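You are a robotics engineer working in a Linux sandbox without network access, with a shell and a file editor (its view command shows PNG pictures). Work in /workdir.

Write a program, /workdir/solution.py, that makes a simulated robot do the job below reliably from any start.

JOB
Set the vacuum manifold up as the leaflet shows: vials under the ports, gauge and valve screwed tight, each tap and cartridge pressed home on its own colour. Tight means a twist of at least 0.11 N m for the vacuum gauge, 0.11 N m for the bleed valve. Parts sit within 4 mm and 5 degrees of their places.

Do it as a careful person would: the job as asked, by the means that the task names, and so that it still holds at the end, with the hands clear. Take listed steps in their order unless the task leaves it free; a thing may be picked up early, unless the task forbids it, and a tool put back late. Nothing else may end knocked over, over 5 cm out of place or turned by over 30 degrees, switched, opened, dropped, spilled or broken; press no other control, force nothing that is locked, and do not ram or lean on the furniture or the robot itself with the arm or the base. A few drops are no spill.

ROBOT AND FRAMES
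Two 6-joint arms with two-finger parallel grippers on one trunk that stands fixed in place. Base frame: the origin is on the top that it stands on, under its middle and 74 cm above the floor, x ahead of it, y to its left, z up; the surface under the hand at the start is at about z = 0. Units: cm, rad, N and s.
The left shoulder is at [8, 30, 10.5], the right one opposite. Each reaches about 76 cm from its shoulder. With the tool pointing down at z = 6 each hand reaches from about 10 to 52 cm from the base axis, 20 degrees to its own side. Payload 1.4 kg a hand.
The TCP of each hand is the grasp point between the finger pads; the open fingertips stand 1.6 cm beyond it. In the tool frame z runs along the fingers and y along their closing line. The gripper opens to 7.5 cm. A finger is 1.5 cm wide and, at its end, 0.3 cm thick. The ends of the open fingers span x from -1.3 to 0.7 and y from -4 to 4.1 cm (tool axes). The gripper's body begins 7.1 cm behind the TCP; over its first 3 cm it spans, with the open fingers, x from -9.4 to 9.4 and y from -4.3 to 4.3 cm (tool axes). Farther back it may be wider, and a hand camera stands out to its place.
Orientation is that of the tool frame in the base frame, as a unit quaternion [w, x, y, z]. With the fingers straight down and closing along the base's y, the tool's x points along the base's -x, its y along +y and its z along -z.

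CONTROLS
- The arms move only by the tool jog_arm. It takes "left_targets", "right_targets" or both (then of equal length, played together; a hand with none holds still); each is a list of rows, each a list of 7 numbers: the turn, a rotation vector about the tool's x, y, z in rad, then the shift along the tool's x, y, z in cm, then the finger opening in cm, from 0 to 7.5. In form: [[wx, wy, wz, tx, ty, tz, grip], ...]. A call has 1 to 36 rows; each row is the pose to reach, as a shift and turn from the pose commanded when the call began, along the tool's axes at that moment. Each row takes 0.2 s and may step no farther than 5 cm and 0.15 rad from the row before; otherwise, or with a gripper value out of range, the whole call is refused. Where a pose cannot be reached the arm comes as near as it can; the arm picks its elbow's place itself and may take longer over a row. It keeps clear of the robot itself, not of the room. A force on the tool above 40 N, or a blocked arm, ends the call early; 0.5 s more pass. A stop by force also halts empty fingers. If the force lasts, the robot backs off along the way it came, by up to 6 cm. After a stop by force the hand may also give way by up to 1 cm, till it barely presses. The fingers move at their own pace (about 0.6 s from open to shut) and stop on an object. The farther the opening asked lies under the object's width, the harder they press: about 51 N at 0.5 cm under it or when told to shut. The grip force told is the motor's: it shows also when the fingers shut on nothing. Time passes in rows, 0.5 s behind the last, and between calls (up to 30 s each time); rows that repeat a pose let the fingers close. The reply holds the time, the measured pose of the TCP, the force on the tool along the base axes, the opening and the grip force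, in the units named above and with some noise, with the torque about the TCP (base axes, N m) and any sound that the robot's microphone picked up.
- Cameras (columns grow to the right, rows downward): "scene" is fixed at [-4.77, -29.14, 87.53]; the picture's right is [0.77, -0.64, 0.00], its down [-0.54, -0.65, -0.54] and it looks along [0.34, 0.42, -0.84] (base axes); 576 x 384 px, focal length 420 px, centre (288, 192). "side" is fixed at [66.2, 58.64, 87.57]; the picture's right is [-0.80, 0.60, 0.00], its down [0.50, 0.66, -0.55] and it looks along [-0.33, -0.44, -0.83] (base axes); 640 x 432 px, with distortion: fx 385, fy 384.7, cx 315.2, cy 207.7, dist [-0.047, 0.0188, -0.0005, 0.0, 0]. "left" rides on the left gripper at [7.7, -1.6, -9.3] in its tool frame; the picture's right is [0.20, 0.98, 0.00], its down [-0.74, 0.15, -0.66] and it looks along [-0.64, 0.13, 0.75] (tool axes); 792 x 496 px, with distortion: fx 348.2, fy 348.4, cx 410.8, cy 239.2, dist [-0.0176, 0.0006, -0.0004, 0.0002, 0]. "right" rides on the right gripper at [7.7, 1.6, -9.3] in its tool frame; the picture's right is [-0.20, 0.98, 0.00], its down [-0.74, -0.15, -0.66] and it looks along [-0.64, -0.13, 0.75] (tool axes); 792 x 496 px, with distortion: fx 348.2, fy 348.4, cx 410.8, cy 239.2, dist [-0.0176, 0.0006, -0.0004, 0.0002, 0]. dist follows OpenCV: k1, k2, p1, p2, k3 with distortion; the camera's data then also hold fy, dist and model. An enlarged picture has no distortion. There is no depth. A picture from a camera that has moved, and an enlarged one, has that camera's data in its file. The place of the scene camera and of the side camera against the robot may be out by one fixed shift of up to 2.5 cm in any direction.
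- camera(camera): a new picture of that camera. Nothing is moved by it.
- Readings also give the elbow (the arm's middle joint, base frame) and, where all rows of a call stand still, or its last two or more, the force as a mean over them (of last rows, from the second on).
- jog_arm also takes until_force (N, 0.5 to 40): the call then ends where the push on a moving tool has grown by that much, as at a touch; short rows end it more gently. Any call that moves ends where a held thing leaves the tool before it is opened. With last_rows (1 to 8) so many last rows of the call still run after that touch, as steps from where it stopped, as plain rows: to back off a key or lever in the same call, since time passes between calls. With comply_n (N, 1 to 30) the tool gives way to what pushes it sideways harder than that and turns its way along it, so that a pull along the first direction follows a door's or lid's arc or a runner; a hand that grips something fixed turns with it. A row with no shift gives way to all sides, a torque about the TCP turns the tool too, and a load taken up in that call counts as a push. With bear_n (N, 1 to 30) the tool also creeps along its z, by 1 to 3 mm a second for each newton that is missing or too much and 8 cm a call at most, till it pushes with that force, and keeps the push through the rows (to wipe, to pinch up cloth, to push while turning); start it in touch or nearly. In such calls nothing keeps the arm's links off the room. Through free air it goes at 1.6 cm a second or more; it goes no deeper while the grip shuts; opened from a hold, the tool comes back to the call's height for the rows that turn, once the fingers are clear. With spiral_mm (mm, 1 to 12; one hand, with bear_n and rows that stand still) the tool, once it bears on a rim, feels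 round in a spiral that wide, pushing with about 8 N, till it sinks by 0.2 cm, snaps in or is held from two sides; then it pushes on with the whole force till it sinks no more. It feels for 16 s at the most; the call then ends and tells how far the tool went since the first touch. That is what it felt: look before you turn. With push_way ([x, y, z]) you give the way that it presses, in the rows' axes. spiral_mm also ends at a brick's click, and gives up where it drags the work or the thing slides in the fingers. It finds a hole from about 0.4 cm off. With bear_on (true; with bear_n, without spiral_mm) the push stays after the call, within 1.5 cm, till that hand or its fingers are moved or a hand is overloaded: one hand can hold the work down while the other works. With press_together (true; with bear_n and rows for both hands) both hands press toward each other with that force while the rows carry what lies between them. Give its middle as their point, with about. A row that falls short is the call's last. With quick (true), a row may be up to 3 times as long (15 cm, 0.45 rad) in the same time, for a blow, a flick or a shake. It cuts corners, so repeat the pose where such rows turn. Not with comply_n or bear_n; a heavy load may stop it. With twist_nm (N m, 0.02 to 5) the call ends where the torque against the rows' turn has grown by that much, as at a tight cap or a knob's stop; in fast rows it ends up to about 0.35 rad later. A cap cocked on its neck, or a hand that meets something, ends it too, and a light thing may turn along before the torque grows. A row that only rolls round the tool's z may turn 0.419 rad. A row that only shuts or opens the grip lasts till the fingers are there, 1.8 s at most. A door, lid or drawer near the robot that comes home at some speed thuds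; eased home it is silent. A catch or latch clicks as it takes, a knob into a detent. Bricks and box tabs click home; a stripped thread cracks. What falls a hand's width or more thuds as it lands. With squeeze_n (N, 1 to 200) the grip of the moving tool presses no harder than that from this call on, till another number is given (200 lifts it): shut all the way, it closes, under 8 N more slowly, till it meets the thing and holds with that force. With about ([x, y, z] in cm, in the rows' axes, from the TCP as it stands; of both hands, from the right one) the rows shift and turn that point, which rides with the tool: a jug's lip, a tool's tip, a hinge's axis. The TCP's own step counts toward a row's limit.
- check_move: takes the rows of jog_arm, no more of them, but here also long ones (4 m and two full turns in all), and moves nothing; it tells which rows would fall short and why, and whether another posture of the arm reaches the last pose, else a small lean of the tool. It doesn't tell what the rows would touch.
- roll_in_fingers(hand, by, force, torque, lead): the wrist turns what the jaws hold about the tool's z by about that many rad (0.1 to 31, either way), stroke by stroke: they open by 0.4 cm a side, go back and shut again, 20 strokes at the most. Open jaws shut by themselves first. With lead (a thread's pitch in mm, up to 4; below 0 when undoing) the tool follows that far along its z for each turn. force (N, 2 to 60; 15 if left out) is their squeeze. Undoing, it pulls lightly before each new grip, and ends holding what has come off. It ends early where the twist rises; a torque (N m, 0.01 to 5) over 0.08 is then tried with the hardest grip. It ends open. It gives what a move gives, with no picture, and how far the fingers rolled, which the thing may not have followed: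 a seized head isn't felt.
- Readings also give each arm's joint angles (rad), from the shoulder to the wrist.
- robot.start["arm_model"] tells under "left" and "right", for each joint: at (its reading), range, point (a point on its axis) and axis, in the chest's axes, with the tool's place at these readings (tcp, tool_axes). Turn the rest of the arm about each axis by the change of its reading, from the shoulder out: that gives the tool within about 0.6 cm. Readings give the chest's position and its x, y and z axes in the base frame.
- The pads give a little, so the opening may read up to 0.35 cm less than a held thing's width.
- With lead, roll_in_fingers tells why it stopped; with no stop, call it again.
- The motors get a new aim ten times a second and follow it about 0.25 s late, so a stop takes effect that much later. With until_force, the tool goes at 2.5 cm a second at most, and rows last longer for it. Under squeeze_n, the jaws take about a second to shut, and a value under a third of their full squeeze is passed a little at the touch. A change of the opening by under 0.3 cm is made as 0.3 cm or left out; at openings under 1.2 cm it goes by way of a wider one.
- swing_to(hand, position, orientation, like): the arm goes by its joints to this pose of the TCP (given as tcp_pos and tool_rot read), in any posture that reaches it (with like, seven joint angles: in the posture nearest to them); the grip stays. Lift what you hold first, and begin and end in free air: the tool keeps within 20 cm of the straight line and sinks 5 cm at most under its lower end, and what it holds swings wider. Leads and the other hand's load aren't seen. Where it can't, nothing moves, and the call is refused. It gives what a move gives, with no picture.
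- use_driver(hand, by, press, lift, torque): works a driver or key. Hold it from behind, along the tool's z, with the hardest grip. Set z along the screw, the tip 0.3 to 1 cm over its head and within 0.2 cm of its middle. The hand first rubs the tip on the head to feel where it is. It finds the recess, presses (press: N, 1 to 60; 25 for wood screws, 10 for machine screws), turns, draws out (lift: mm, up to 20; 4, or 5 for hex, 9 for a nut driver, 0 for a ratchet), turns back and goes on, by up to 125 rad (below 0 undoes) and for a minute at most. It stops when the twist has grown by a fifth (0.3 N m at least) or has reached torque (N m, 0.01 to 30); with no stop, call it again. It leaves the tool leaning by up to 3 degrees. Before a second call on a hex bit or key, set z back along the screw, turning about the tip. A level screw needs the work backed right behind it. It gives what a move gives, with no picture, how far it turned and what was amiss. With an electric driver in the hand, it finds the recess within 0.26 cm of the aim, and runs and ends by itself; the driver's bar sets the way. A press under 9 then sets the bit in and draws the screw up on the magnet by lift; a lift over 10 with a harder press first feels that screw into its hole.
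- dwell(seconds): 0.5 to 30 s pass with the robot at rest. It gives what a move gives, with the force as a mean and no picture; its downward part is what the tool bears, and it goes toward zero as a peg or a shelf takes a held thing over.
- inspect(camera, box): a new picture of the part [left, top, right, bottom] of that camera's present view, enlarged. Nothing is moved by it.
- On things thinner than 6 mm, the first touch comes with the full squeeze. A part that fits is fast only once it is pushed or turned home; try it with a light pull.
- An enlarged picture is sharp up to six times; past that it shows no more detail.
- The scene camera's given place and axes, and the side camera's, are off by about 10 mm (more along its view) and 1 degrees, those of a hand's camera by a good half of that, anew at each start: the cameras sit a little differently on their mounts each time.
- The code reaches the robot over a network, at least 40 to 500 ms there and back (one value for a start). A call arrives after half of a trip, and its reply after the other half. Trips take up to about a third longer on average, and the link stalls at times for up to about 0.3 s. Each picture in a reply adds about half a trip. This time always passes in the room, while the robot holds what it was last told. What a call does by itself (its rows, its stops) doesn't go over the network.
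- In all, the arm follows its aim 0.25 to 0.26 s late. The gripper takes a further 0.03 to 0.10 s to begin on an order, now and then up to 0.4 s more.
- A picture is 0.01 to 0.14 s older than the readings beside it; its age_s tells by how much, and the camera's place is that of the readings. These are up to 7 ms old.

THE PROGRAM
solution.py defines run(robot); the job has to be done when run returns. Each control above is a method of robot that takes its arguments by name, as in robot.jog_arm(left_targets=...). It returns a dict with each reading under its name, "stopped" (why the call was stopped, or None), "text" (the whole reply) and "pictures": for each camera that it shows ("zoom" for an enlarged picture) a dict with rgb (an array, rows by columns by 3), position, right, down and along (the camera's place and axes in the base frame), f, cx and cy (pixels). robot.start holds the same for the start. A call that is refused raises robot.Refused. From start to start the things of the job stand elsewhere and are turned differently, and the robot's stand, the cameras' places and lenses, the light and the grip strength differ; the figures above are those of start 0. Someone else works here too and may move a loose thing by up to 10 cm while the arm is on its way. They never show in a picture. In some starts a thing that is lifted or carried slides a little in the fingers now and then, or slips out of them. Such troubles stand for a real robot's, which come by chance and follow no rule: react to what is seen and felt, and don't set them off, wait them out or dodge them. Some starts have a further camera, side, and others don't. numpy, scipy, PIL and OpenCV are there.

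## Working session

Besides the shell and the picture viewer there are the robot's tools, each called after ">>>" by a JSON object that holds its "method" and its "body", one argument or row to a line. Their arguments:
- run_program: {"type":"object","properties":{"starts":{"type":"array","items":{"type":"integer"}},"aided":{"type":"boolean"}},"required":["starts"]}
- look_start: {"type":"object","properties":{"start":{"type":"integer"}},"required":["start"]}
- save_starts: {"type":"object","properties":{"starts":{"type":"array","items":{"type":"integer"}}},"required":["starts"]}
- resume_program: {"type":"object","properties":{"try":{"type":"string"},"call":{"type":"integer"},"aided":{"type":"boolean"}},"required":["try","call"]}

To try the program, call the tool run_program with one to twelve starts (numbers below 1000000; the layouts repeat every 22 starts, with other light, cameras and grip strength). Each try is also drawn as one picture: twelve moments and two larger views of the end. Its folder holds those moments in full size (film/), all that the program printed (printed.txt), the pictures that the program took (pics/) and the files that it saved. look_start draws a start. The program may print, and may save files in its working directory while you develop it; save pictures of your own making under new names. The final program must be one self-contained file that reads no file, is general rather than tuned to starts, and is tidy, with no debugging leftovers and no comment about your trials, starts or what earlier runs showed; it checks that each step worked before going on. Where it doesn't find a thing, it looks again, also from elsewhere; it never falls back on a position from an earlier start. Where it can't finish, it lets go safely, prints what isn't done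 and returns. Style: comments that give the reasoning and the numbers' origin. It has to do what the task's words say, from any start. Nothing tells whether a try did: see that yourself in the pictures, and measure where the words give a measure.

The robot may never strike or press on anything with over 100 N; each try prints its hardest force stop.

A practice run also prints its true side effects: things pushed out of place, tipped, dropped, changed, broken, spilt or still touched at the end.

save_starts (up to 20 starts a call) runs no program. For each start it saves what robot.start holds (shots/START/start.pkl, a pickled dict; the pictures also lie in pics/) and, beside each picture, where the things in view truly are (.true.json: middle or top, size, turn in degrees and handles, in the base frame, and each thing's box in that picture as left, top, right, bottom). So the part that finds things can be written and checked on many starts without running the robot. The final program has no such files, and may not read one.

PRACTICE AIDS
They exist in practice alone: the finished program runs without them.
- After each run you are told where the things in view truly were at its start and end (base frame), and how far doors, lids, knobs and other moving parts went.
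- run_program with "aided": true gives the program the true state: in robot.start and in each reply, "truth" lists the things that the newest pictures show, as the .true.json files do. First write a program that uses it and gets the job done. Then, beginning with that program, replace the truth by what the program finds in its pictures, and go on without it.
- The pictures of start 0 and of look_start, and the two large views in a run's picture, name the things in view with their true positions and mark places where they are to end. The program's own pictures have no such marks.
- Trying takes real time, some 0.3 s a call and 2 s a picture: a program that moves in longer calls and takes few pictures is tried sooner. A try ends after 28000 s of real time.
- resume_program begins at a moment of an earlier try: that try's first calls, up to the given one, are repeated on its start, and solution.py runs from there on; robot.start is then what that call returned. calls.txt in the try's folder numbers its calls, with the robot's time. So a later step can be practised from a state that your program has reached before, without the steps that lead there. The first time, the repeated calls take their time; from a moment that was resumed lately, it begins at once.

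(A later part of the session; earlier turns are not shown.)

```bash
cd /workdir/src; cat g_plan.py h_eyes.py
```

```text
from f_arm import *  #dev


# ======================================================================================
# Ways through the air
# ======================================================================================

AIR, HEADROOM = 1.5, 9.5        # gap kept on the way; height kept, so that a vial that was moved is still cleared
RANDOM = np.random.default_rng(0)


def carried(arm):
    if arm.load is None:
        return None
    return np.c_[apply(inv(arm.load.grip), arm.load.balls[:, :3]), arm.load.balls[:, 3]]


def distances(side, Q):
    """Way (cm) of the hand's outer points from each posture to the next."""
    P = apply(forward(side, Q), [[0, 0, 4], [10, 0, -11], [-9, 0, -8]])
    return norm(np.diff(P, axis=0), axis=2).max(1)


def between(side, a, b, step=1.5):
    rough = a + np.outer(np.linspace(0, 1, 9), b - a)
    return a + np.outer(np.linspace(0, 1, int(8 * distances(side, rough).max() / step) + 2), b - a)


def freedom(world, arm, Q, opening):
    gap, low = world.room(arm, Q, opening, AIR, load=carried(arm))
    return np.stack([gap, np.minimum(low, HEADROOM)], 1)


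def route(world, arm, start, goal, opening):
    """Postures from start to goal that keep clear. Near its ends a way may be as tight as these are.
    Where the straight way is blocked, two random trees grow from the ends till they meet."""
    ends = freedom(world, arm, np.array([start, goal]), opening)
    at_ends = forward(arm.side, np.array([start, goal]))[:, :3, 3]
    size = np.array([1.5, 1.5, 1.2, 0.8, 0.8, 0.6])         # how much each joint moves the hand

    def advance(a, b, margin):
        """The way from a to b, and how many of its postures are clear."""
        Q = between(arm.side, a, b)
        tools = forward(arm.side, Q)
        away = norm(tools[:, None, :3, 3] - at_ends, axis=2)
        need = (ends - [0.05, 0.3] + np.maximum(away - 2, 0)[..., None] * [0.08, 0.25] * margin).min(1)
        clear = (freedom(world, arm, Q, opening) >= np.minimum(need, margin * np.array([AIR, HEADROOM])) - 0.01).all(1)
        again, reach = inverse(arm.side, tools)     # the robot is told poses, so each must give its posture back
        clear &= (np.abs(again - Q).max(1) < 0.01) & (reach > -0.03)
        return Q, np.argmin(np.r_[True, clear[1:], False])

    def linked(a, b, margin):
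        Q, count = advance(a, b, margin)
        return count == len(Q)

    if linked(start, goal, 1):
        return between(arm.side, start, goal)
    trees = [[[start]], [[goal]]]       # each node is kept as the whole way to it
    for n in range(500):
        margin = 1 if n < 120 else 0.5
        near, far = trees[n % 2], trees[1 - n % 2]
        # Most free ways have the arm raised.
        aim = start + RANDOM.uniform() * (goal - start) + RANDOM.normal([0, -0.4, -0.1, -0.1, 0, 0], 0.25 + n / 600)
        way = min(near, key=lambda way: norm((way[-1] - aim) * size)) if n % 3 else near[RANDOM.integers(len(near))]
        Q, count = advance(way[-1], np.clip(aim, Q_LOW + 0.05, Q_HIGH - 0.05), margin)
        if count < 3:
            continue
        near.append(way + [Q[min(count, 14) - 1]])
        back = min(far, key=lambda way: norm((way[-1] - near[-1][-1]) * size))
        if linked(near[-1][-1], back[-1], margin):
            stops = (near[-1] + back[::-1])[::1 - 2 * (n % 2)]
            way = [0]
            while way[-1] < len(stops) - 1:         # skip the stops that are not needed
                way.append(next((k for k in range(len(stops) - 1, way[-1] + 1, -1)
                                 if linked(stops[way[-1]], stops[k], margin)), way[-1] + 1))
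            return np.vstack([between(arm.side, stops[i], stops[j]) for i, j in zip(way, way[1:])])
    raise NoWay(f"no free way for the {arm.side} arm")


def column(world, arm, M, opening, way=EZ):
    """Postures from the tool pose M straight up (or along way), till the hand is in free air or can go no farther."""
    Q, reach = arm.model.solve(shift(np.outer(np.arange(0, 16, 0.7), way)) @ M)
    gap, low = freedom(world, arm, Q, opening).T
    worse = (reach < min(0.03, reach[0] - 0.001)) | (gap < min(gap[0] - 0.15, 0.3))
    done = (gap >= AIR) & (low >= HEADROOM)
    return Q[:min(np.argmax(np.r_[worse, True]), np.argmax(np.r_[done, True]) + 1)]


def paced(side, Q, speed):
    """The rows (0.2 s each) that run through Q at speed cm a row, with a soft start and end."""
    way = np.r_[0, np.cumsum(np.maximum(distances(side, Q), 22 * np.abs(np.diff(Q, axis=0)).max(1)))]
    marks = [0.0]
    while marks[-1] < way[-1]:
        marks.append(marks[-1] + min(speed, 0.7 + 0.6 * marks[-1], 0.5 + 0.35 * (way[-1] - marks[-1])))
    return np.stack([np.interp(marks[1:] or [0], way, q) for q in Q.T], 1)


def travel(world, arm, M, opening=None, way=EZ):
    """Rise, cross over and come down (against way) to the tool pose M. An empty hand sets its opening aloft."""
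    if arm.adrift:
        arm.anchor()
    widest = max(arm.opening, opening or 0)
    up, down = column(world, arm, arm.tool, arm.opening), column(world, arm, M, opening or arm.opening, way)[::-1]
    across = route(world, arm, up[-1], down[0], widest)
    if opening is not None and abs(opening - arm.grip) > 0.25:
        if len(up) > 1:
            arm.follow(paced(arm.side, up, 3))
        up, arm.grip = up[-1:], float(opening)
    arm.follow(paced(arm.side, np.vstack([up, across, down]), 3.6))


def glide(world, arm, M, speed=2.0):
    """Go straight to a tool pose near by if that way is no tighter than its ends, else travel there."""
    if arm.adrift:
        arm.anchor()
    Q = arm.line(M, 0.7)
    gap, low = freedom(world, arm, np.vstack([arm.q, Q]), arm.grip).T
    if gap.min() < min(gap[0], gap[-1], 0.6) - 0.1 or low.min() < min(low[0], low[-1]) - 0.3 or len(Q) > 30 \
            or np.abs(np.diff(np.vstack([arm.q, Q]), axis=0)).max() > 0.25:
        return travel(world, arm, M)
    arm.follow(paced(arm.side, np.vstack([arm.q, Q]), speed))


# ======================================================================================
# Grips. A grip is the tool's pose in the thing's frame. Round parts take it from any side.
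# ======================================================================================

# For each kind: the radius where it is held, heights for grips from the side and from the top, the squeeze (N).
# The deeper grips from the top are there because an upright hand reaches only 15 to 17 cm high.
HOLDS = {"tap": (0.56, [2.8, 3.05, 3.25], [2.9, 1.9], 45), "cartridge": (0.8, [2.8, 3.8, 4.8, 5.8], [], 45),
         "vial": (0.8, [4.0, 5.5, 6.8], [6.7, 5.9], 18), "valve": (1.32, [2.35], [2.1, 1.0], 45),
         "gauge": (2.085, [2.4], [2.1, 1.0], 45), "rack": (None, [], [7.2, 5.9], 50), "cover": (None, [], [4.5], 50)}
PAD_END = np.array([[0.74, 1.15], [0.6, TIP], [-0.3, TIP], [-0.54, 1.07], [-1.35, 0.1]])      # x, z


def leaning_grip(slant, flip, height, pad):
    """The tool leans by slant from the part's axis toward its x. pad: the pads' point (x, z) on that axis."""
    sin, cos = np.sin(slant), np.cos(slant)
    return frame([-sin, 0, -cos], flip * np.array([-cos, 0, sin]), [0, 0, height]) @ shift(-pad[0], 0, -pad[1])


class Grips:
    """Some grips, each with its pose, the width between the jaws, its cost and how far it leans from the axis."""

    def __init__(self, rows, is_round):
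        self.poses, self.widths, self.costs, self.slants = (np.array(v) for v in zip(*rows))
        self.turns = turn(EZ, np.arange(24 if is_round else 1) * PI / 12)


def grips_for(kind):
    radius, sides, tops, _ = HOLDS[kind]
    rows = []
    for flip in (1, -1):
        if radius is None:
            half, y = (2.02, 1.28) if kind == "rack" else (2.48, 1.8)
            rows += [(flat(0, y, k * PI / 2) @ leaning_grip(slant, flip, h, (0, 0.3)),
                      2 * half + 0.25 if k % 2 else 1.1, slant + 1.5 * (k % 2), slant)
                     for k in range(4) for slant in np.radians([0, 10, 20, 30, 40]) for h in tops]
            continue
        for slant in np.radians([0, 10, 20, 30]):
            # A deep grip that leans meets the axis farther up the pads, at the part's top.
            rows += [(leaning_grip(slant, flip, tops[0], (0.1 - 0.35 * depth, 0.65 - depth)), 2 * radius, 0.2 * depth, slant)
                     for depth in tops[0] - np.array(tops)] if tops else []
        for slant in np.radians([42, 48, 56, 65, 77, 90, 105, 120, 135]):
            inward = np.array([flip * np.cos(slant), np.sin(slant)])
            # How far the fingers reach past the axis: no farther than the bench under a lying part lets them.
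            for past in sorted({min(radius - 0.17, 1.0), min(radius - 0.17, 1.0) - 0.15 * (1 + (radius > 1))}):
                pad = np.array([0.1, 0.9])
                pad = pad + ((PAD_END @ inward).max() - past - pad @ inward) * inward
                rows += [(leaning_grip(slant, flip, h, pad), 2 * radius, 0.5 / past - 0.3, slant) for h in sides]
    return Grips(rows, radius is not None)


GRIPS = {kind: grips_for(kind) for kind in HOLDS}


def present_grip(thing):
    """The grip that a thing is held in, turned about its axis so that it compares with those of GRIPS."""
    M, is_round = thing.grip, thing.kind not in ("rack", "cover")
    M = turn(EZ, np.arctan2(M[0, 1], M[1, 1]) * is_round) @ M
    return Grips([(M, thing.width, 0, angle_between(M[:3, 2], -EZ))], is_round)


class Options:
    """For each grip of a thing at M: the cost of its best side, with the tool's pose and the opening for it.

    The arm must reach there and lift higher. A hand that takes the thing has the thing in its way too.
    """

    def __init__(self, world, arm, thing, M, taking, lift, wanted=True, but=(), extra=None):
        held = thing.holder is arm and not taking
        grips = present_grip(thing) if held else GRIPS[thing.kind]
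        count = len(grips.poses)
        self.cost, self.tool, self.opening = np.full(count, np.inf), np.zeros((count, 4, 4)), np.zeros(count)
        style, side = (k.ravel() for k in np.meshgrid(np.flatnonzero(np.ones(count) * wanted), np.arange(len(grips.turns))))
        level = np.arctan2(M[2, 1], M[2, 0]) if len(grips.turns) > 1 else 0     # a lying part's side that is up
        local = turn(EZ, level) @ grips.turns[side] @ grips.poses[style]
        tools = M @ local
        lean = np.abs(tools[:, 2, 1])       # of the closing line: jaws that lean press a lying part aside
        keep = (tools[:, 2, 2] < 0.05) & (lean < 0.45) & (inverse(arm.side, tools)[1] > -0.1)
        style, local, tools, lean = style[keep], local[keep], tools[keep], lean[keep]
        if not len(style):
            return
        Q, reach = arm.model.solve(tools, 2)
        reach = np.minimum(reach, arm.model.solve(shift(0, 0, lift) @ tools, 1)[1] + 0.03)
        # A grip that is only planned has to leave some margin, as the real one will be a little off it.
        cost = np.where(reach > (0.02 if held else 0.06), 0.12 / np.clip(reach, 0.04, 0.4) + 4 * lean, np.inf)
        cost += 0 if extra is None else extra(tools, Q)
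        for hand, tried in thing.failed:        # what has gone wrong once is not tried in just the same way
            cost += 2 * (hand == arm.side) * (norm(to_twist(inv(tried) @ tools) * [8, 8, 8, 1, 1, 1], axis=1) < 2.5)
        width, gap, opening = grips.widths[style], np.full(len(style), -1.0), np.zeros(len(style))
        own = thing.shape.solids if taking else []
        for w in np.unique(width):
            k = np.flatnonzero(np.isfinite(cost) & (width == w))
            balls = hand_balls(arm.side, round(w, 1))
            k = k[(apply(tools[k], balls[:, :3])[..., 2] - balls[:, 3]).min(1) > 0.05]
            if taking and len(k):       # the shut jaws must bear on nothing but the part's waist
                k = k[room_between(thing.shape.solids, apply(local[k], balls[:, :3]), balls[:, 3], 0.1) > -0.1]
            for spare in (0.25, 0.5, 0.9) if taking else (0.45,):
                if not len(k):
                    break
                now, low = world.room(arm, Q[k], w + 2 * spare, 0.9, [thing, *but, *world.arms.values()])
                balls = hand_balls(arm.side, round(w + 2 * spare, 1))
                now = np.minimum(now, room_between(own, apply(local[k], balls[:, :3]), balls[:, 3], 0.9))
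                better = (now > gap[k]) & (low > 0.06)
                gap[k[better]], opening[k[better]] = now[better], w + 2 * spare
                k = k[better & (now > spare - 0.1)]
        cost += np.where(gap > (-0.05 if held else 0.06), 0.4 / (np.maximum(gap, 0) + 0.04), np.inf)
        for k in np.argsort(-cost):
            self.cost[style[k]], self.tool[style[k]], self.opening[style[k]] = cost[k], tools[k], opening[k]
from g_plan import *  #dev


# ======================================================================================
# Taking pictures
# ======================================================================================

class Eyes:
    def __init__(self, robot, world, survey):
        self.robot, self.world, self.survey = robot, world, survey
        self.lenses = {side: Picture(robot.start["pictures"][side]) for side in SIDES}
        self.balance = {}

    def shown(self, side, cameras, P, opening, solids=()):
        """For each pose of a hand's camera, which of the points it would show past the fingers and the solids."""
        lens, local = self.lenses[side], apply(inv(cameras), P)
        uv = lens.pixels(local)
        seen = (local[..., 2] > 4) & lens.inside(uv, 12)
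        cell = (np.where(seen[..., None], uv, 0) / 8).astype(int)
        seen &= ~self.blind(side, round(opening, 1))[cell[..., 1], cell[..., 0]]
        for row, M in zip(seen, cameras if len(solids) else ()):
            row[row] = ~hidden(solids, P[row], M[:3, 3])
        return seen

    @functools.cache
    def blind(self, side, opening):
        """Cells of 8 x 8 px that the hand itself covers in its camera's picture."""
        lens = self.lenses[side]
        u, v = np.meshgrid(np.arange(4, lens.size[0] + 4, 8), np.arange(4, lens.size[1] + 4, 8))
        rays = np.stack([(u - lens.centre[0]) / lens.f, (v - lens.centre[1]) / lens.f, np.ones(u.shape)], -1)
        mount = self.survey.arms[side].mount
        covered = hidden(hand_solids(opening), apply(mount, 40 * rays.reshape(-1, 3)), mount[:3, 3])
        return cv2.dilate(covered.reshape(u.shape).astype(np.uint8), np.ones((3, 3), np.uint8)) > 0

    def viewpoints(self, arm, targets, distance, elevation=(35, 90), count=150):
        """Postures, clear of everything, in which the hand's camera faces one of the targets."""
        n = 20 * count
        around, up = RANDOM.uniform(-PI, PI, n), np.arcsin(RANDOM.uniform(*np.sin(np.radians(elevation)), n))
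        back = np.c_[np.cos(around) * np.cos(up), np.sin(around) * np.cos(up), np.sin(up)]
        eyes = RANDOM.choice(np.reshape(targets, (-1, 3)), n) + back * RANDOM.uniform(*distance, (n, 1))
        # The fingers fill the picture's lower part, so the camera aims a little under the target.
        tools = frame(-back, RANDOM.normal(size=(n, 3)), eyes) @ turn(EX, -0.27) @ inv(arm.model.mount)
        Q, reach = inverse(arm.side, tools)
        Q = Q[(reach > 0.1) & (np.abs(Q[:, 4]) < 1.2) & (tools[:, 2, 2] < 0.2)][:2 * count]
        gap, low = self.world.room(arm, Q, arm.grip, 3, load=carried(arm))
        return Q[(gap >= 3) & (low > HEADROOM + 1)][:count]

    def take(self, arm, centre=None, radius=None):
        """A picture from a hand, enlarged round a ball if one is given."""
        lens, eye = self.lenses[arm.side], arm.model.camera(arm.q)
        if centre is None:
            picture = Picture(self.robot.camera(camera=arm.side)["pictures"][arm.side])
        else:
            local = apply(inv(eye), centre)
            half = lens.size / 2 * np.clip(radius * lens.f / max(local[2], 1) / (lens.size[1] / 2), 1 / 6, 1)
            middle = np.clip(lens.pixels(local), half, lens.size - half)
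            reply = self.robot.inspect(camera=arm.side, box=np.r_[middle - half, middle + half].round().tolist())
            picture = Picture(reply["pictures"]["zoom"], self.balance.get(arm.side))
        self.balance[arm.side] = picture.balance        # an enlarged picture may show too little bench to tell
        picture.side, picture.opening = arm.side, arm.opening
        picture.q = inverse(arm.side, picture.given @ inv(MOUNTS[arm.side]))[0] - PLAY * arm.way
        picture.robot = [s for each in self.world.arms.values() for s in each.solids() if s.gap(eye[:3, 3]) > 0.5]
        return self.survey.update(picture)


# ======================================================================================
# Finding the big things with no first guess: by their pattern of holes or coloured rings
# ======================================================================================

def round_spots(mask):
    """Middle and longest diameter (px) of each elliptic blob."""
    out = []
    for contour in cv2.findContours(mask.astype(np.uint8), cv2.RETR_LIST, cv2.CHAIN_APPROX_NONE)[0]:
        if 14 < len(contour) < 260:
            (u, v), (a, b), _ = cv2.fitEllipse(contour)
            if a > 0.3 * b and abs(cv2.contourArea(contour) / (PI / 4 * a * b) - 1) < 0.12:
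                out.append((u, v, b))
    return out


def dark_spots(picture):
    grey = picture.image[..., 0]
    ground, dark = (cv2.morphologyEx(grey, cv2.MORPH_CLOSE, np.ones((k, k), np.uint8)) for k in (41, 3))
    out = []
    for level in (0.3, 0.45, 0.6):
        out += [(*s, 0) for s in round_spots(dark < level * ground) if all(norm(np.subtract(s, o[:3])[:2]) > 4 for o in out)]
    return np.reshape(out, (-1, 4))


def colour_share(image, colour):
    """From 0 to 1: how surely each pixel is of this colour, by its hue and its saturation."""
    along = image[..., 1] * colour[1] + image[..., 2] * colour[2]
    across = np.abs(image[..., 1] * colour[2] - image[..., 2] * colour[1])
    return np.clip((along - 2 * across) / (image[..., 0] + 12) / 0.3 - 0.5, 0, 1)


def ring_spots(picture):
    out = []
    for k, colour in enumerate(COLOURS.values()):
        mask = (colour_share(picture.image, colour) > 0.3).astype(np.uint8)
        for contour in cv2.findContours(mask, cv2.RETR_EXTERNAL, cv2.CHAIN_APPROX_NONE)[0]:
            if 20 < len(contour) < 500:
                middle, size, _ = cv2.minAreaRect(contour)
                out.append((*middle, max(size), k))
    return np.reshape(out, (-1, 4))


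# For each thing: how its spots are found, their places (x, y, z, label), their diameter, and how many must show.
PATTERNS = {"holders": (dark_spots, np.c_[HOLDER_HOLES[:10, :3], np.zeros(10)], 1.57, 5),
            "cover": (ring_spots, np.array([[*port, COVER_TOP, k] for k, port in enumerate(PORTS)]), 2.7, 3)}


def find_pattern(thing, picture, screens):
    """The best fit of a thing that stands on the bench to one picture, or None."""
    finder, model, diameter, needed = PATTERNS[thing.kind]
    spots = finder(picture)
    if len(spots) < needed:
        return None
    P = picture.on_level(spots[:, :2], model[0, 2])
    size = spots[:, 2] / picture.f * ((P - picture.pose[:3, 3]) @ picture.pose[:3, 2]) / diameter
    spots, P = (v[(size > 0.6) & (size < 1.5)] for v in (spots, P))
    places, wanted = P[:, 0] + 1j * P[:, 1], model[:, 0] + 1j * model[:, 1]
    guesses = {}
    for i, j in itertools.permutations(range(len(spots)), 2):
        for a in np.flatnonzero((model[:-1, 3] == spots[i, 3]) & (model[1:, 3] == spots[j, 3])):
            scale = (places[j] - places[i]) / (wanted[a + 1] - wanted[a])
            # The holders lie across the bench; a half turn would fit most of their holes too.
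            if 0.75 < abs(scale) < 1.3 and (thing.kind != "holders" or abs(np.angle(scale)) < 0.5):
                off = np.abs((places[i] + (wanted - wanted[a]) * scale)[:, None] - places) + 9 * (model[:, 3:] != spots[:, 3])
                match = tuple(np.where(off.min(1) < 1.0, off.argmin(1), -1))
                guesses[match] = shift(P[i]) @ turn(EZ, np.angle(scale)) @ shift(-model[a, :3])
    ranked = sorted(guesses, key=lambda match: match.count(-1))
    best = None
    for match in ranked[:6]:
        used, M = np.array(match) >= 0, guesses[match]
        if used.sum() < needed or match.count(-1) > ranked[0].count(-1) + 1:
            break
        x = least_squares(lambda x: np.r_[(picture.project(apply(M @ from_twist(x), model[used, :3]))
                                           - spots[np.array(match)[used], :2]).ravel(), x / [0.03, 0.03, 0.1, 1, 1, 1]],
                          np.zeros(6)).x
        result = fit(thing.shape, M @ from_twist(x), [picture], spread(3, 1), narrowing(0.8, 0.1), lambda p: screens)
        if best is None or result.score * result.seen ** 0.3 > best.score * best.seen ** 0.3:
            best = result
    return best if best is not None and best.score > 0.5 and best.seen > 60 else None
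```

```bash
cd /workdir/src; cat k_hands.py l_fit.py
```

```text
from j_survey import *  #dev
from harness import trace, tw, said, truth  #dev


# ======================================================================================
# Taking things up and putting them down
# ======================================================================================

def covariance_in(M, about, covariance):
    """A covariance of twists in the frame about, as one of twists in the frame M."""
    A = adjoint(inv(M) @ about)
    return A @ covariance @ A.T


def outer_points(thing, M):
    return apply(M, thing.balls[::len(thing.balls) // 30 + 1, :3])


PAD = np.array([0, 0, 0.7])         # the middle of what the pads grip with
# How far a thing may sit in the jaws from where it was meant to (tool axes): the pads hold it best across.
IN_JAWS = spread([1.5, 4, 1.5], [0.2, 0.06, 0.2])


class Hands(Scout):
    def close_up(self, arm, P, margin):
        middle = (P.min(0) + P.max(0)) / 2
        radius = norm(P - middle, axis=1).max() + margin
        return self.eyes.take(arm, middle, radius) if radius < 9 else self.eyes.take(arm)

    def sought(self, thing, M, picture, prior, far=0.0):
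        """Fit a thing to one picture. If it is not where it is expected, try up to far cm round there."""
        screens = self.world.screens(picture, [thing])
        reach = min(0.1 + 2.5 * point_doubt(thing.balls[:, :3], prior), 1)
        best = fit(thing.shape, M, [picture], prior, narrowing(reach, 0.1), lambda p: screens)
        if best.score < 0.5 and far:
            for guess in slide(thing.shape, M, picture, far, screens, 2):
                # The slide is across the picture; the prior tells how much of it is depth.
                ray = apply(inv(M), middle_of(thing, guess)) - apply(inv(M), picture.pose[:3, 3])
                move, stiff = (inv(M) @ guess)[:3, 3], np.linalg.inv(covariance_in(shift(middle_of(thing, M)) @ pose(M[:3, :3]), M, prior)[3:, 3:])
                guess = M @ shift(move - ray * (ray @ stiff @ move) / (ray @ stiff @ ray))
                result = fit(thing.shape, guess, [picture], prior, narrowing(reach, 0.1), lambda p: screens)
                best = result if result.score > best.score + 0.1 else best
        trace(f"{thing.name} {best.score:.2f} {best.seen}", picture, (thing, best.pose))  #dev
        return best

    def hover_for(self, arm, thing, tool, opening):
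        """A tool pose short of the grip from which the hand's camera shows the thing."""
        backs = np.array([d * unit(EZ - share * tool[:3, 2]) for d in (9, 6.5, 4) for share in (0, 0.6, 2, 20)])
        Q, reach = arm.model.solve(shift(backs) @ tool)
        gap, low = self.world.room(arm, Q, opening, 1, self.world.arms.values())
        screens = [s for t in self.world.things.values() if t is not thing and t.kind not in ("tank", "vial") for s in t.solids]
        shown = self.eyes.shown(arm.side, arm.model.camera(Q), outer_points(thing, thing.pose), opening, screens).mean(1)
        worth = shown + 0.04 * backs[:, 2] + 0.5 * gap - 9 * (reach < 0.03) - 9 * (gap < 0.05)
        return shift(backs[worth.argmax()]) @ tool

    def take(self, arm, thing, costs):
        """Take a thing up. costs: what each of its grips will cost later on."""
        def best_grip(extra=None):
            options = Options(self.world, arm, thing, thing.pose, True, 4, np.isfinite(costs), extra=extra)
            k = (options.cost + costs).argmin()
            if not np.isfinite(options.cost[k] + costs[k]):
                raise NoWay(f"no grip on the {thing.name}")
            return k, options.tool[k], options.opening[k]

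        style, tool, opening = best_grip()
        thing.failed.append((arm.side, tool))
        self.reach(arm, self.hover_for(arm, thing, tool, opening), opening)
        picture = self.close_up(arm, outer_points(thing, thing.pose), 2)
        prior = spread([3, 3, 8], [0.25, 0.25, 0.08]) if thing.kind in KINDS else spread([0.3, 0.3, 2], [0.3, 0.3, 0.08])
        result = self.sought(thing, thing.pose, picture, covariance_in(thing.pose, shift(middle_of(thing)), prior), 2)
        log("take", thing.name, arm.side, "slant", round(np.degrees(GRIPS[thing.kind].slants[style])), "open", round(opening, 1), "score", round(result.score, 2), result.seen, "moved", middle_of(thing, result.pose) - middle_of(thing), "at", middle_of(thing))  #dev
        thing.failed.pop()
        if result.score < 0.38 or result.seen < 15:
            thing.pose = None
            raise Trouble(f"the {thing.name} is not where it was seen")
        thing.pose = result.pose
        style, tool, opening = best_grip(lambda tools, Q: 1.5 * np.abs(Q - arm.q).max(1))
        thing.failed.append((arm.side, tool))
        thing.width, arm.grip = GRIPS[thing.kind].widths[style], opening
        self.close_on(arm, thing, tool, HOLDS[thing.kind][3])
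        thing.holder, thing.grip, arm.load = arm, inv(thing.pose) @ tool, thing
        arm.move(shift(0, 0, 3.5) @ tool, 0.7, False)
        self.look_at_load(arm)
        thing.failed.pop()

    def close_on(self, arm, thing, tool, squeeze):
        """Lower the open jaws round a thing, to this tool pose, and shut them."""
        top = max(s.centre[2] + s.extent[2] for s in thing.solids) - tool[2, 3] + TIP + 0.5
        above, spare = shift(0, 0, np.clip(top, 1.5, 4)) @ tool, (arm.grip - thing.width) / 2
        for _ in range(3):
            glide(self.world, arm, above)
            arm.settle(above, PAD, min(0.4 * spare, 0.2), 4)
            arm.move(shift(0, 0, -0.05) @ tool, 0.45, False)
            first = miss = arm.miss(tool, PAD)
            if miss[2] < 0.5:       # else a finger has landed on something
                miss = arm.settle(tool, PAD, 0.15, 3, 1.3, False)
            log("   close on", first, miss, "spare", round(spare, 2))  #dev
            if miss[2] < 0.2 and norm(miss) < 0.4:
                break
        else:
            arm.move(above, free=False)
            raise Trouble(f"the jaws do not get round the {thing.name}")
        arm.set_grip(0, squeeze)
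        log("   opening", arm.opening, "want", thing.width)  #dev
        if not -0.5 < arm.opening - thing.width < 0.3:
            arm.set_grip(thing.width + 2 * spare)
            arm.move(above, free=False)
            raise Trouble(f"the jaws have not shut on the {thing.name} as they should")

    def check_load(self, arm):
        if not -0.5 < arm.opening - arm.load.width < 0.3:
            raise Trouble(f"the {arm.load.name} is not in the jaws as it should be")

    def look_at_load(self, arm):
        """See how the thing sits in the jaws."""
        thing = arm.load
        self.check_load(arm)
        M = arm.tool @ inv(thing.grip)
        picture = self.close_up(arm, outer_points(thing, M), 1.2)
        tool = arm.model.tool(picture.q)
        result = self.sought(thing, tool @ inv(thing.grip), picture, covariance_in(np.eye(4), thing.grip, IN_JAWS), 1.5)
        log("   in hand", round(result.score, 2), result.seen, tw(to_twist(inv(tool) @ result.pose @ thing.grip)), "opening", arm.opening)  #dev
        if result.score > 0.35:
            thing.grip = inv(result.pose) @ tool

    def let_go(self, arm, M=None, spare=0.45):
        """Open the jaws and draw them up off the thing, which stays at M."""
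        thing = arm.load
        thing.pose = arm.tool @ inv(thing.grip) if M is None else M
        arm.set_grip(thing.width + 2 * spare)
        thing.holder = arm.load = None
        self.draw_off(arm, thing)

    def draw_off(self, arm, thing):
        top = max(s.centre[2] + s.extent[2] for s in thing.solids) - arm.tool[2, 3] + TIP + 0.6
        # Straight up may be out of reach or blocked: then back along the fingers.
        best = []
        for share in (0, 0.7, 20):
            Q, reach = arm.model.solve(shift(np.outer(np.linspace(0.4, np.clip(top, 2, 5), 8), unit(EZ - share * arm.tool[:3, 2]))) @ arm.tool)
            gap = self.world.room(arm, Q, arm.grip, 0.5)[0]
            Q = Q[:np.argmax(np.r_[(reach < 0.01) | (gap < min(gap[0], 0.2) - 0.15), True])]
            best = Q if len(Q) > len(best) else best
        if len(best):
            arm.follow(best, False)

    def put_down(self, arm, tool, M):
        """Lay or stand the load on the bench, at M."""
        thing = arm.load
        thing.failed.append((arm.side, tool))
        self.reach(arm, shift(0, 0, 2.5) @ tool)
        self.look_at_load(arm)
        # What has slid in the jaws is to touch the bench all the same.
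        held = tool @ inv(thing.grip)
        lowest = foot_height(thing, held)
        arm.move(shift(0, 0, -lowest - 0.1) @ tool, 0.35, False)
        self.check_load(arm)
        self.let_go(arm, M)
        thing.failed.pop()


def foot_height(thing, M):
    """The height of the lowest point of a thing at M."""
    heights = []
    for s in thing.shape.placed(M):
        up = np.abs(s.M[2, :3])
        heights.append(s.centre[2] - (s.half[0] * norm(up[:2]) + s.half[2] * up[2] if s.is_round else up @ s.half))
    return min(heights)
from k_hands import *  #dev


# ======================================================================================
# Setting a part into its place, watched by both hands' cameras
# ======================================================================================

class Place:
    """Where a part belongs: on base, at seat in that thing's frame. marks: the things that show where the seat is.
    Heights above the seat: at depth its foot meets the mouth, under inside it has found the hole, at lift it is free."""

    def __init__(self, base, seat, inside, depth, lift, marks):
        self.base, self.seat, self.marks = base, seat, marks
        self.inside, self.depth, self.lift = inside, depth, lift

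    @property
    def pose(self):
        return self.base.pose @ self.seat


class Sight:
    """What the cameras tell of a part: its pose in its seat's frame, how unsure its foot is (cm), whether it showed."""

    def __init__(self, offset, doubt, found):
        self.offset, self.doubt, self.found = offset, doubt, found
        self.aside, self.height, self.tilt = norm(offset[:2, 3]), offset[2, 3], angle_between(offset[:3, 2], EZ)


class Fitter(Hands):
    def __init__(self, robot):
        super().__init__(robot)
        self.built = [self.tank]
        self.make_places()

    def make_places(self):
        tank, rack, cover = self.tank, self.rack, self.cover
        self.places = {rack: Place(tank, shift(0, 0, TANK_FLOOR), 8.6, TANK_TOP - TANK_FLOOR, 10.4, [tank]),
                       cover: Place(tank, shift(0, 0, TANK_TOP - COVER_UNDER), 1.1, COVER_UNDER, 3.5, [tank, rack])}
        for vial, tap, cartridge, port in zip(self.vials, self.taps, self.cartridges, PORTS):
            self.places[vial] = Place(rack, shift(*port, VIAL_SEAT), 3.5, RACK_TOP - VIAL_SEAT, 9.5, [rack])
            self.places[tap] = Place(cover, flat(*port, -PI / 2, PORT_TOP - 0.78), 0.45, 0.78, 2.2, [cover])
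            self.places[cartridge] = Place(tap, shift(0, 0, 3.58 - 0.75), 0.45, 0.75, 2.2, [cover, tap])
        for fitting in self.fittings:
            self.places[fitting] = Place(cover, shift(*BOSSES[fitting.kind], BOSS_TOP - 0.6), 0.68, 0.72, 2.2, [cover])

    def move_manifold(self, move):
        for thing in self.built:
            thing.pose = move @ thing.pose

    def post_watcher(self, arm, P, tools, lowest):
        """Bring the other hand to where its camera shows the points P from the side, across this hand's view."""
        watcher, middle = self.other(arm), P.mean(0)
        if watcher.adrift:
            watcher.anchor()
        arm.planned = list(arm.model.solve(np.array(tools))[0])
        solids = arm.solids(q=arm.planned[0]) + self.world.fixed + [
            s for t in self.world.things.values() if t.holder is None and t.kind not in ("tank", "vial") for s in t.solids]
        solids = [s for s in solids if s.gap(middle) < 40]
        Q = np.vstack([watcher.q, *(self.eyes.viewpoints(watcher, middle, far, (lowest, 55), 60) for far in ((18, 35), (35, 65)))])
        cameras = watcher.model.camera(Q)
        rays, own = cameras[:, :3, 3] - middle, unit(arm.model.camera(arm.planned[0])[:3, 3] - middle)
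        # This hand's camera cannot tell how far along its view a thing lies; the watcher has to.
        across = np.abs(np.cross(unit(rays), own * [1, 1, 0])[:, 2]) / max(norm(own[:2]), 0.3)
        worth = (self.eyes.shown(watcher.side, cameras, P, watcher.grip, solids).mean(1) * (0.35 + across)
                 * np.minimum(30 / norm(rays, axis=1), 1) ** 0.7 * (1 - 0.5 * unit(rays)[:, 2] ** 2))
        worth[0] *= 1.5 * (self.world.room(watcher, Q[:1], watcher.grip, 2)[0][0] > 1.4) * (unit(rays)[0, 2] > np.sin(np.radians(lowest - 5)))
        try:
            for k in np.argsort(0.04 * np.abs(Q - watcher.q).max(1) - worth)[:5]:
                if k == 0 or self.go(watcher, Q[k], watcher.grip):
                    log("   watcher", watcher.side, "stays" * int(k == 0), "worth", round(worth[k], 2), "far", round(norm(rays[k])), "across", round(across[k], 2), "up", round(unit(rays[k])[2], 2))  #dev
                    return
        finally:
            arm.planned = []

    def measure(self, arm, part, loose=1.0):
        """Picture the part and its place from both hands. Returns the part's pose in the frame of its seat.

        Three twists are unknown: of the part in the jaws, of the manifold, and of the watcher's camera against this
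        hand's. Each fit of one thing to one picture narrows them down, as in a Kalman filter."""
        place, held = self.places[part], part.holder is arm
        seat = place.pose
        M = arm.tool @ inv(part.grip) if held else part.pose
        x, P = np.zeros(18), np.zeros((18, 18))
        P[:6, :6] = covariance_in(np.eye(4), part.grip, IN_JAWS * loose) if held else spread(3, [0.1, 0.1, 0.3])
        P[6:12, 6:12], P[12:, 12:] = spread([0.4, 0.4, 1], [0.25, 0.25, 0.15]) * loose, spread(0.4, 0.25)
        mouth = apply(seat, EZ * place.depth)
        found = False
        scores = []  #dev
        for camera in (arm, self.other(arm)):
            if part.kind in KINDS:
                view = np.array([mouth, middle_of(part, M), apply(M, EZ * 0)])
                picture = self.close_up(camera, view, 2.5 if camera is arm else 3.5)
            else:
                picture = self.eyes.take(camera, mouth, 13) if camera is not arm else self.eyes.take(arm)
            if held and camera is arm:
                M = arm.model.tool(picture.q) @ inv(part.grip)
            for thing in [part, *place.marks] if camera is arm else [*place.marks, part]:
                start = M if thing is part else thing.pose
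                J, to_thing = np.zeros((6, 18)), adjoint(inv(start) @ seat)
                J[:, :6] = np.eye(6) * (thing is part)
                J[:, 6:12], J[:, 12:] = to_thing * (thing is not part), to_thing * (camera is not arm)
                expected = start @ from_twist(J @ x)
                # One picture is not to be believed beyond the shapes' own errors: 1 % in depth, 0.015 cm across.
                aim = middle_of(part, M) if thing is part else mouth
                ray = aim - picture.pose[:3, 3]
                noise = spread(0.7 if thing.kind in KINDS else 0.15, [0.015, 0.015, 0.008 * norm(ray)])
                S = J @ P @ J.T + covariance_in(start, frame(ray, [0.3, 0.5, 0.1], aim), noise)
                in_front = part.shape.placed(M @ from_twist(x[:6])) if held and thing is not part and part.kind != "vial" else []
                before, picture.robot = picture.robot, picture.robot + in_front
                result = self.sought(thing, expected, picture, S, 1.5 * (thing is place.marks[0]))
                picture.robot = before
                change = to_twist(inv(expected) @ result.pose)
                surprise = change @ np.linalg.solve(S, change)
                scores.append((round(float(result.score), 2), int(result.seen), int(surprise)))  #dev
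                # The farther a fit lies from what was expected, the better it has to be.
                if result.score > 0.3 + min(surprise / 80, 0.2) and result.seen > 12:
                    gain, found = P @ J.T @ np.linalg.inv(S), found or thing is part
                    x = x + gain @ change
                    P = P - gain @ (S - np.linalg.inv(np.linalg.inv(S) + result.info)) @ gain.T
        self.move_manifold(seat @ from_twist(x[6:12]) @ inv(seat))
        if held:
            part.grip = trued(inv(from_twist(x[:6])) @ part.grip)
        else:
            part.pose = M @ from_twist(x[:6])
        offset = inv(place.pose) @ M @ from_twist(x[:6])
        J = np.c_[adjoint(inv(seat) @ M), -np.eye(6), np.zeros((6, 6))]
        J = (adjoint(inv(shift(offset[:3, 3]))) @ J)[3:]
        doubt = np.sqrt(np.diag(J @ P @ J.T))
        log("   measure", scores, "grip", tw(x[:6]), "base", tw(x[6:12]), "cam", tw(x[12:]), "\n        offset", offset[:3, 3], "tilt", np.degrees(offset[:2, 2]).round(1), "yaw", round(np.degrees(yaw_of(offset)), 1), "doubt", doubt)  #dev
        return Sight(offset, doubt[:2].max(), found)

    def aim_for(self, arm, tool):
        """The tool pose that puts the load on its seat. A round part keeps the turn that it has at the pose tool."""
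        part = arm.load
        seat = self.places[part].pose
        if part.kind in KINDS:
            seat = seat @ turn(EZ, yaw_of(inv(seat) @ tool @ inv(part.grip)))
        return seat @ part.grip

    def from_seat(self, arm):
        """Where the load's foot is in the frame of its seat, by the joints' readings."""
        return (inv(self.places[arm.load].pose) @ arm.tool @ inv(arm.load.grip))[:3, 3]

    def watch(self, arm, part, tools):
        place = self.places[part]
        if part.kind in KINDS:
            P = apply(place.pose, EZ * place.depth) + np.r_[np.outer([0.25, 0.8, 1.5, 2.2], EZ), circle(0, 0, 0.1, 1.2, 4)[:, :3]]
            self.post_watcher(arm, P, tools, 12)
        else:       # only from above does a picture tell how a plate is turned
            self.post_watcher(arm, apply(self.tank.pose, rectangle(span(11.5), span(6), TANK_TOP + 0.3, 4, 2)[:, :3]), tools, 28)

    def set_in(self, arm, tool):
        """Carry the load to its place and lower its foot into the hole. Returns the tool's pose at the seat.

        A descent ends about 0.12 cm off and the holes take a part from about 0.2 cm off, so now and then it lands
        on the rim. That does no harm: the cameras tell where it has landed, and it is lifted and lowered again."""
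        part, place = arm.load, self.places[arm.load]
        self.reach(arm, shift(0, 0, place.lift) @ tool)
        self.check_load(arm)
        hover = shift(0, 0, min(place.lift, place.depth + 1.4))
        self.watch(arm, part, [hover @ tool, tool])
        if part.kind == "vial":     # it has to be right before it sinks under the tank's rim
            self.look_at_load(arm)
        for _ in range(3):
            tool = self.aim_for(arm, tool)
            if norm(arm.miss(hover @ tool, inv(part.grip)[:3, 3])) > 0.4:
                arm.move(hover @ tool, 0.6)
            sight = self.measure(arm, part)
            self.check_load(arm)
            if sight.aside < 0.5 and sight.tilt < 0.06 and sight.height > place.depth + 0.5:
                break
        drift = np.zeros(3)
        for k in range(10):
            tool, foot = self.aim_for(arm, tool), inv(part.grip)[:3, 3]
            # Should the cameras be wrong alike each time, later tries feel round the aim.
            aim = shift(0.2 * (k > 2) * np.array([np.cos(2.4 * k), np.sin(2.4 * k), 0]) - drift) @ tool
            if k:
                arm.move(hover @ aim, 0.6, False)
            start = arm.settle(hover @ aim, foot, 0.08, 4, 0.15)
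            arm.move(shift(0, 0, place.inside - 0.8) @ aim, 0.35, False)
            drift += 0.4 * (arm.miss(aim, foot) - start - drift) * [1, 1, 0]
            left = self.from_seat(arm)
            log("   peck", k, "start", start, "left", left, "force", arm.force)  #dev
            self.check_load(arm)
            if place.inside > 1 and left[2] < place.inside - 0.2:
                return tool
            sight = self.measure(arm, part, 0.5)
            if sight.height < place.inside and sight.aside < (0.15 if part.kind in KINDS else 0.4):
                return self.aim_for(arm, tool)
        arm.move(shift(0, 0, place.lift) @ tool, 0.6, False)
        raise Trouble(f"the {part.name} does not go in")
```

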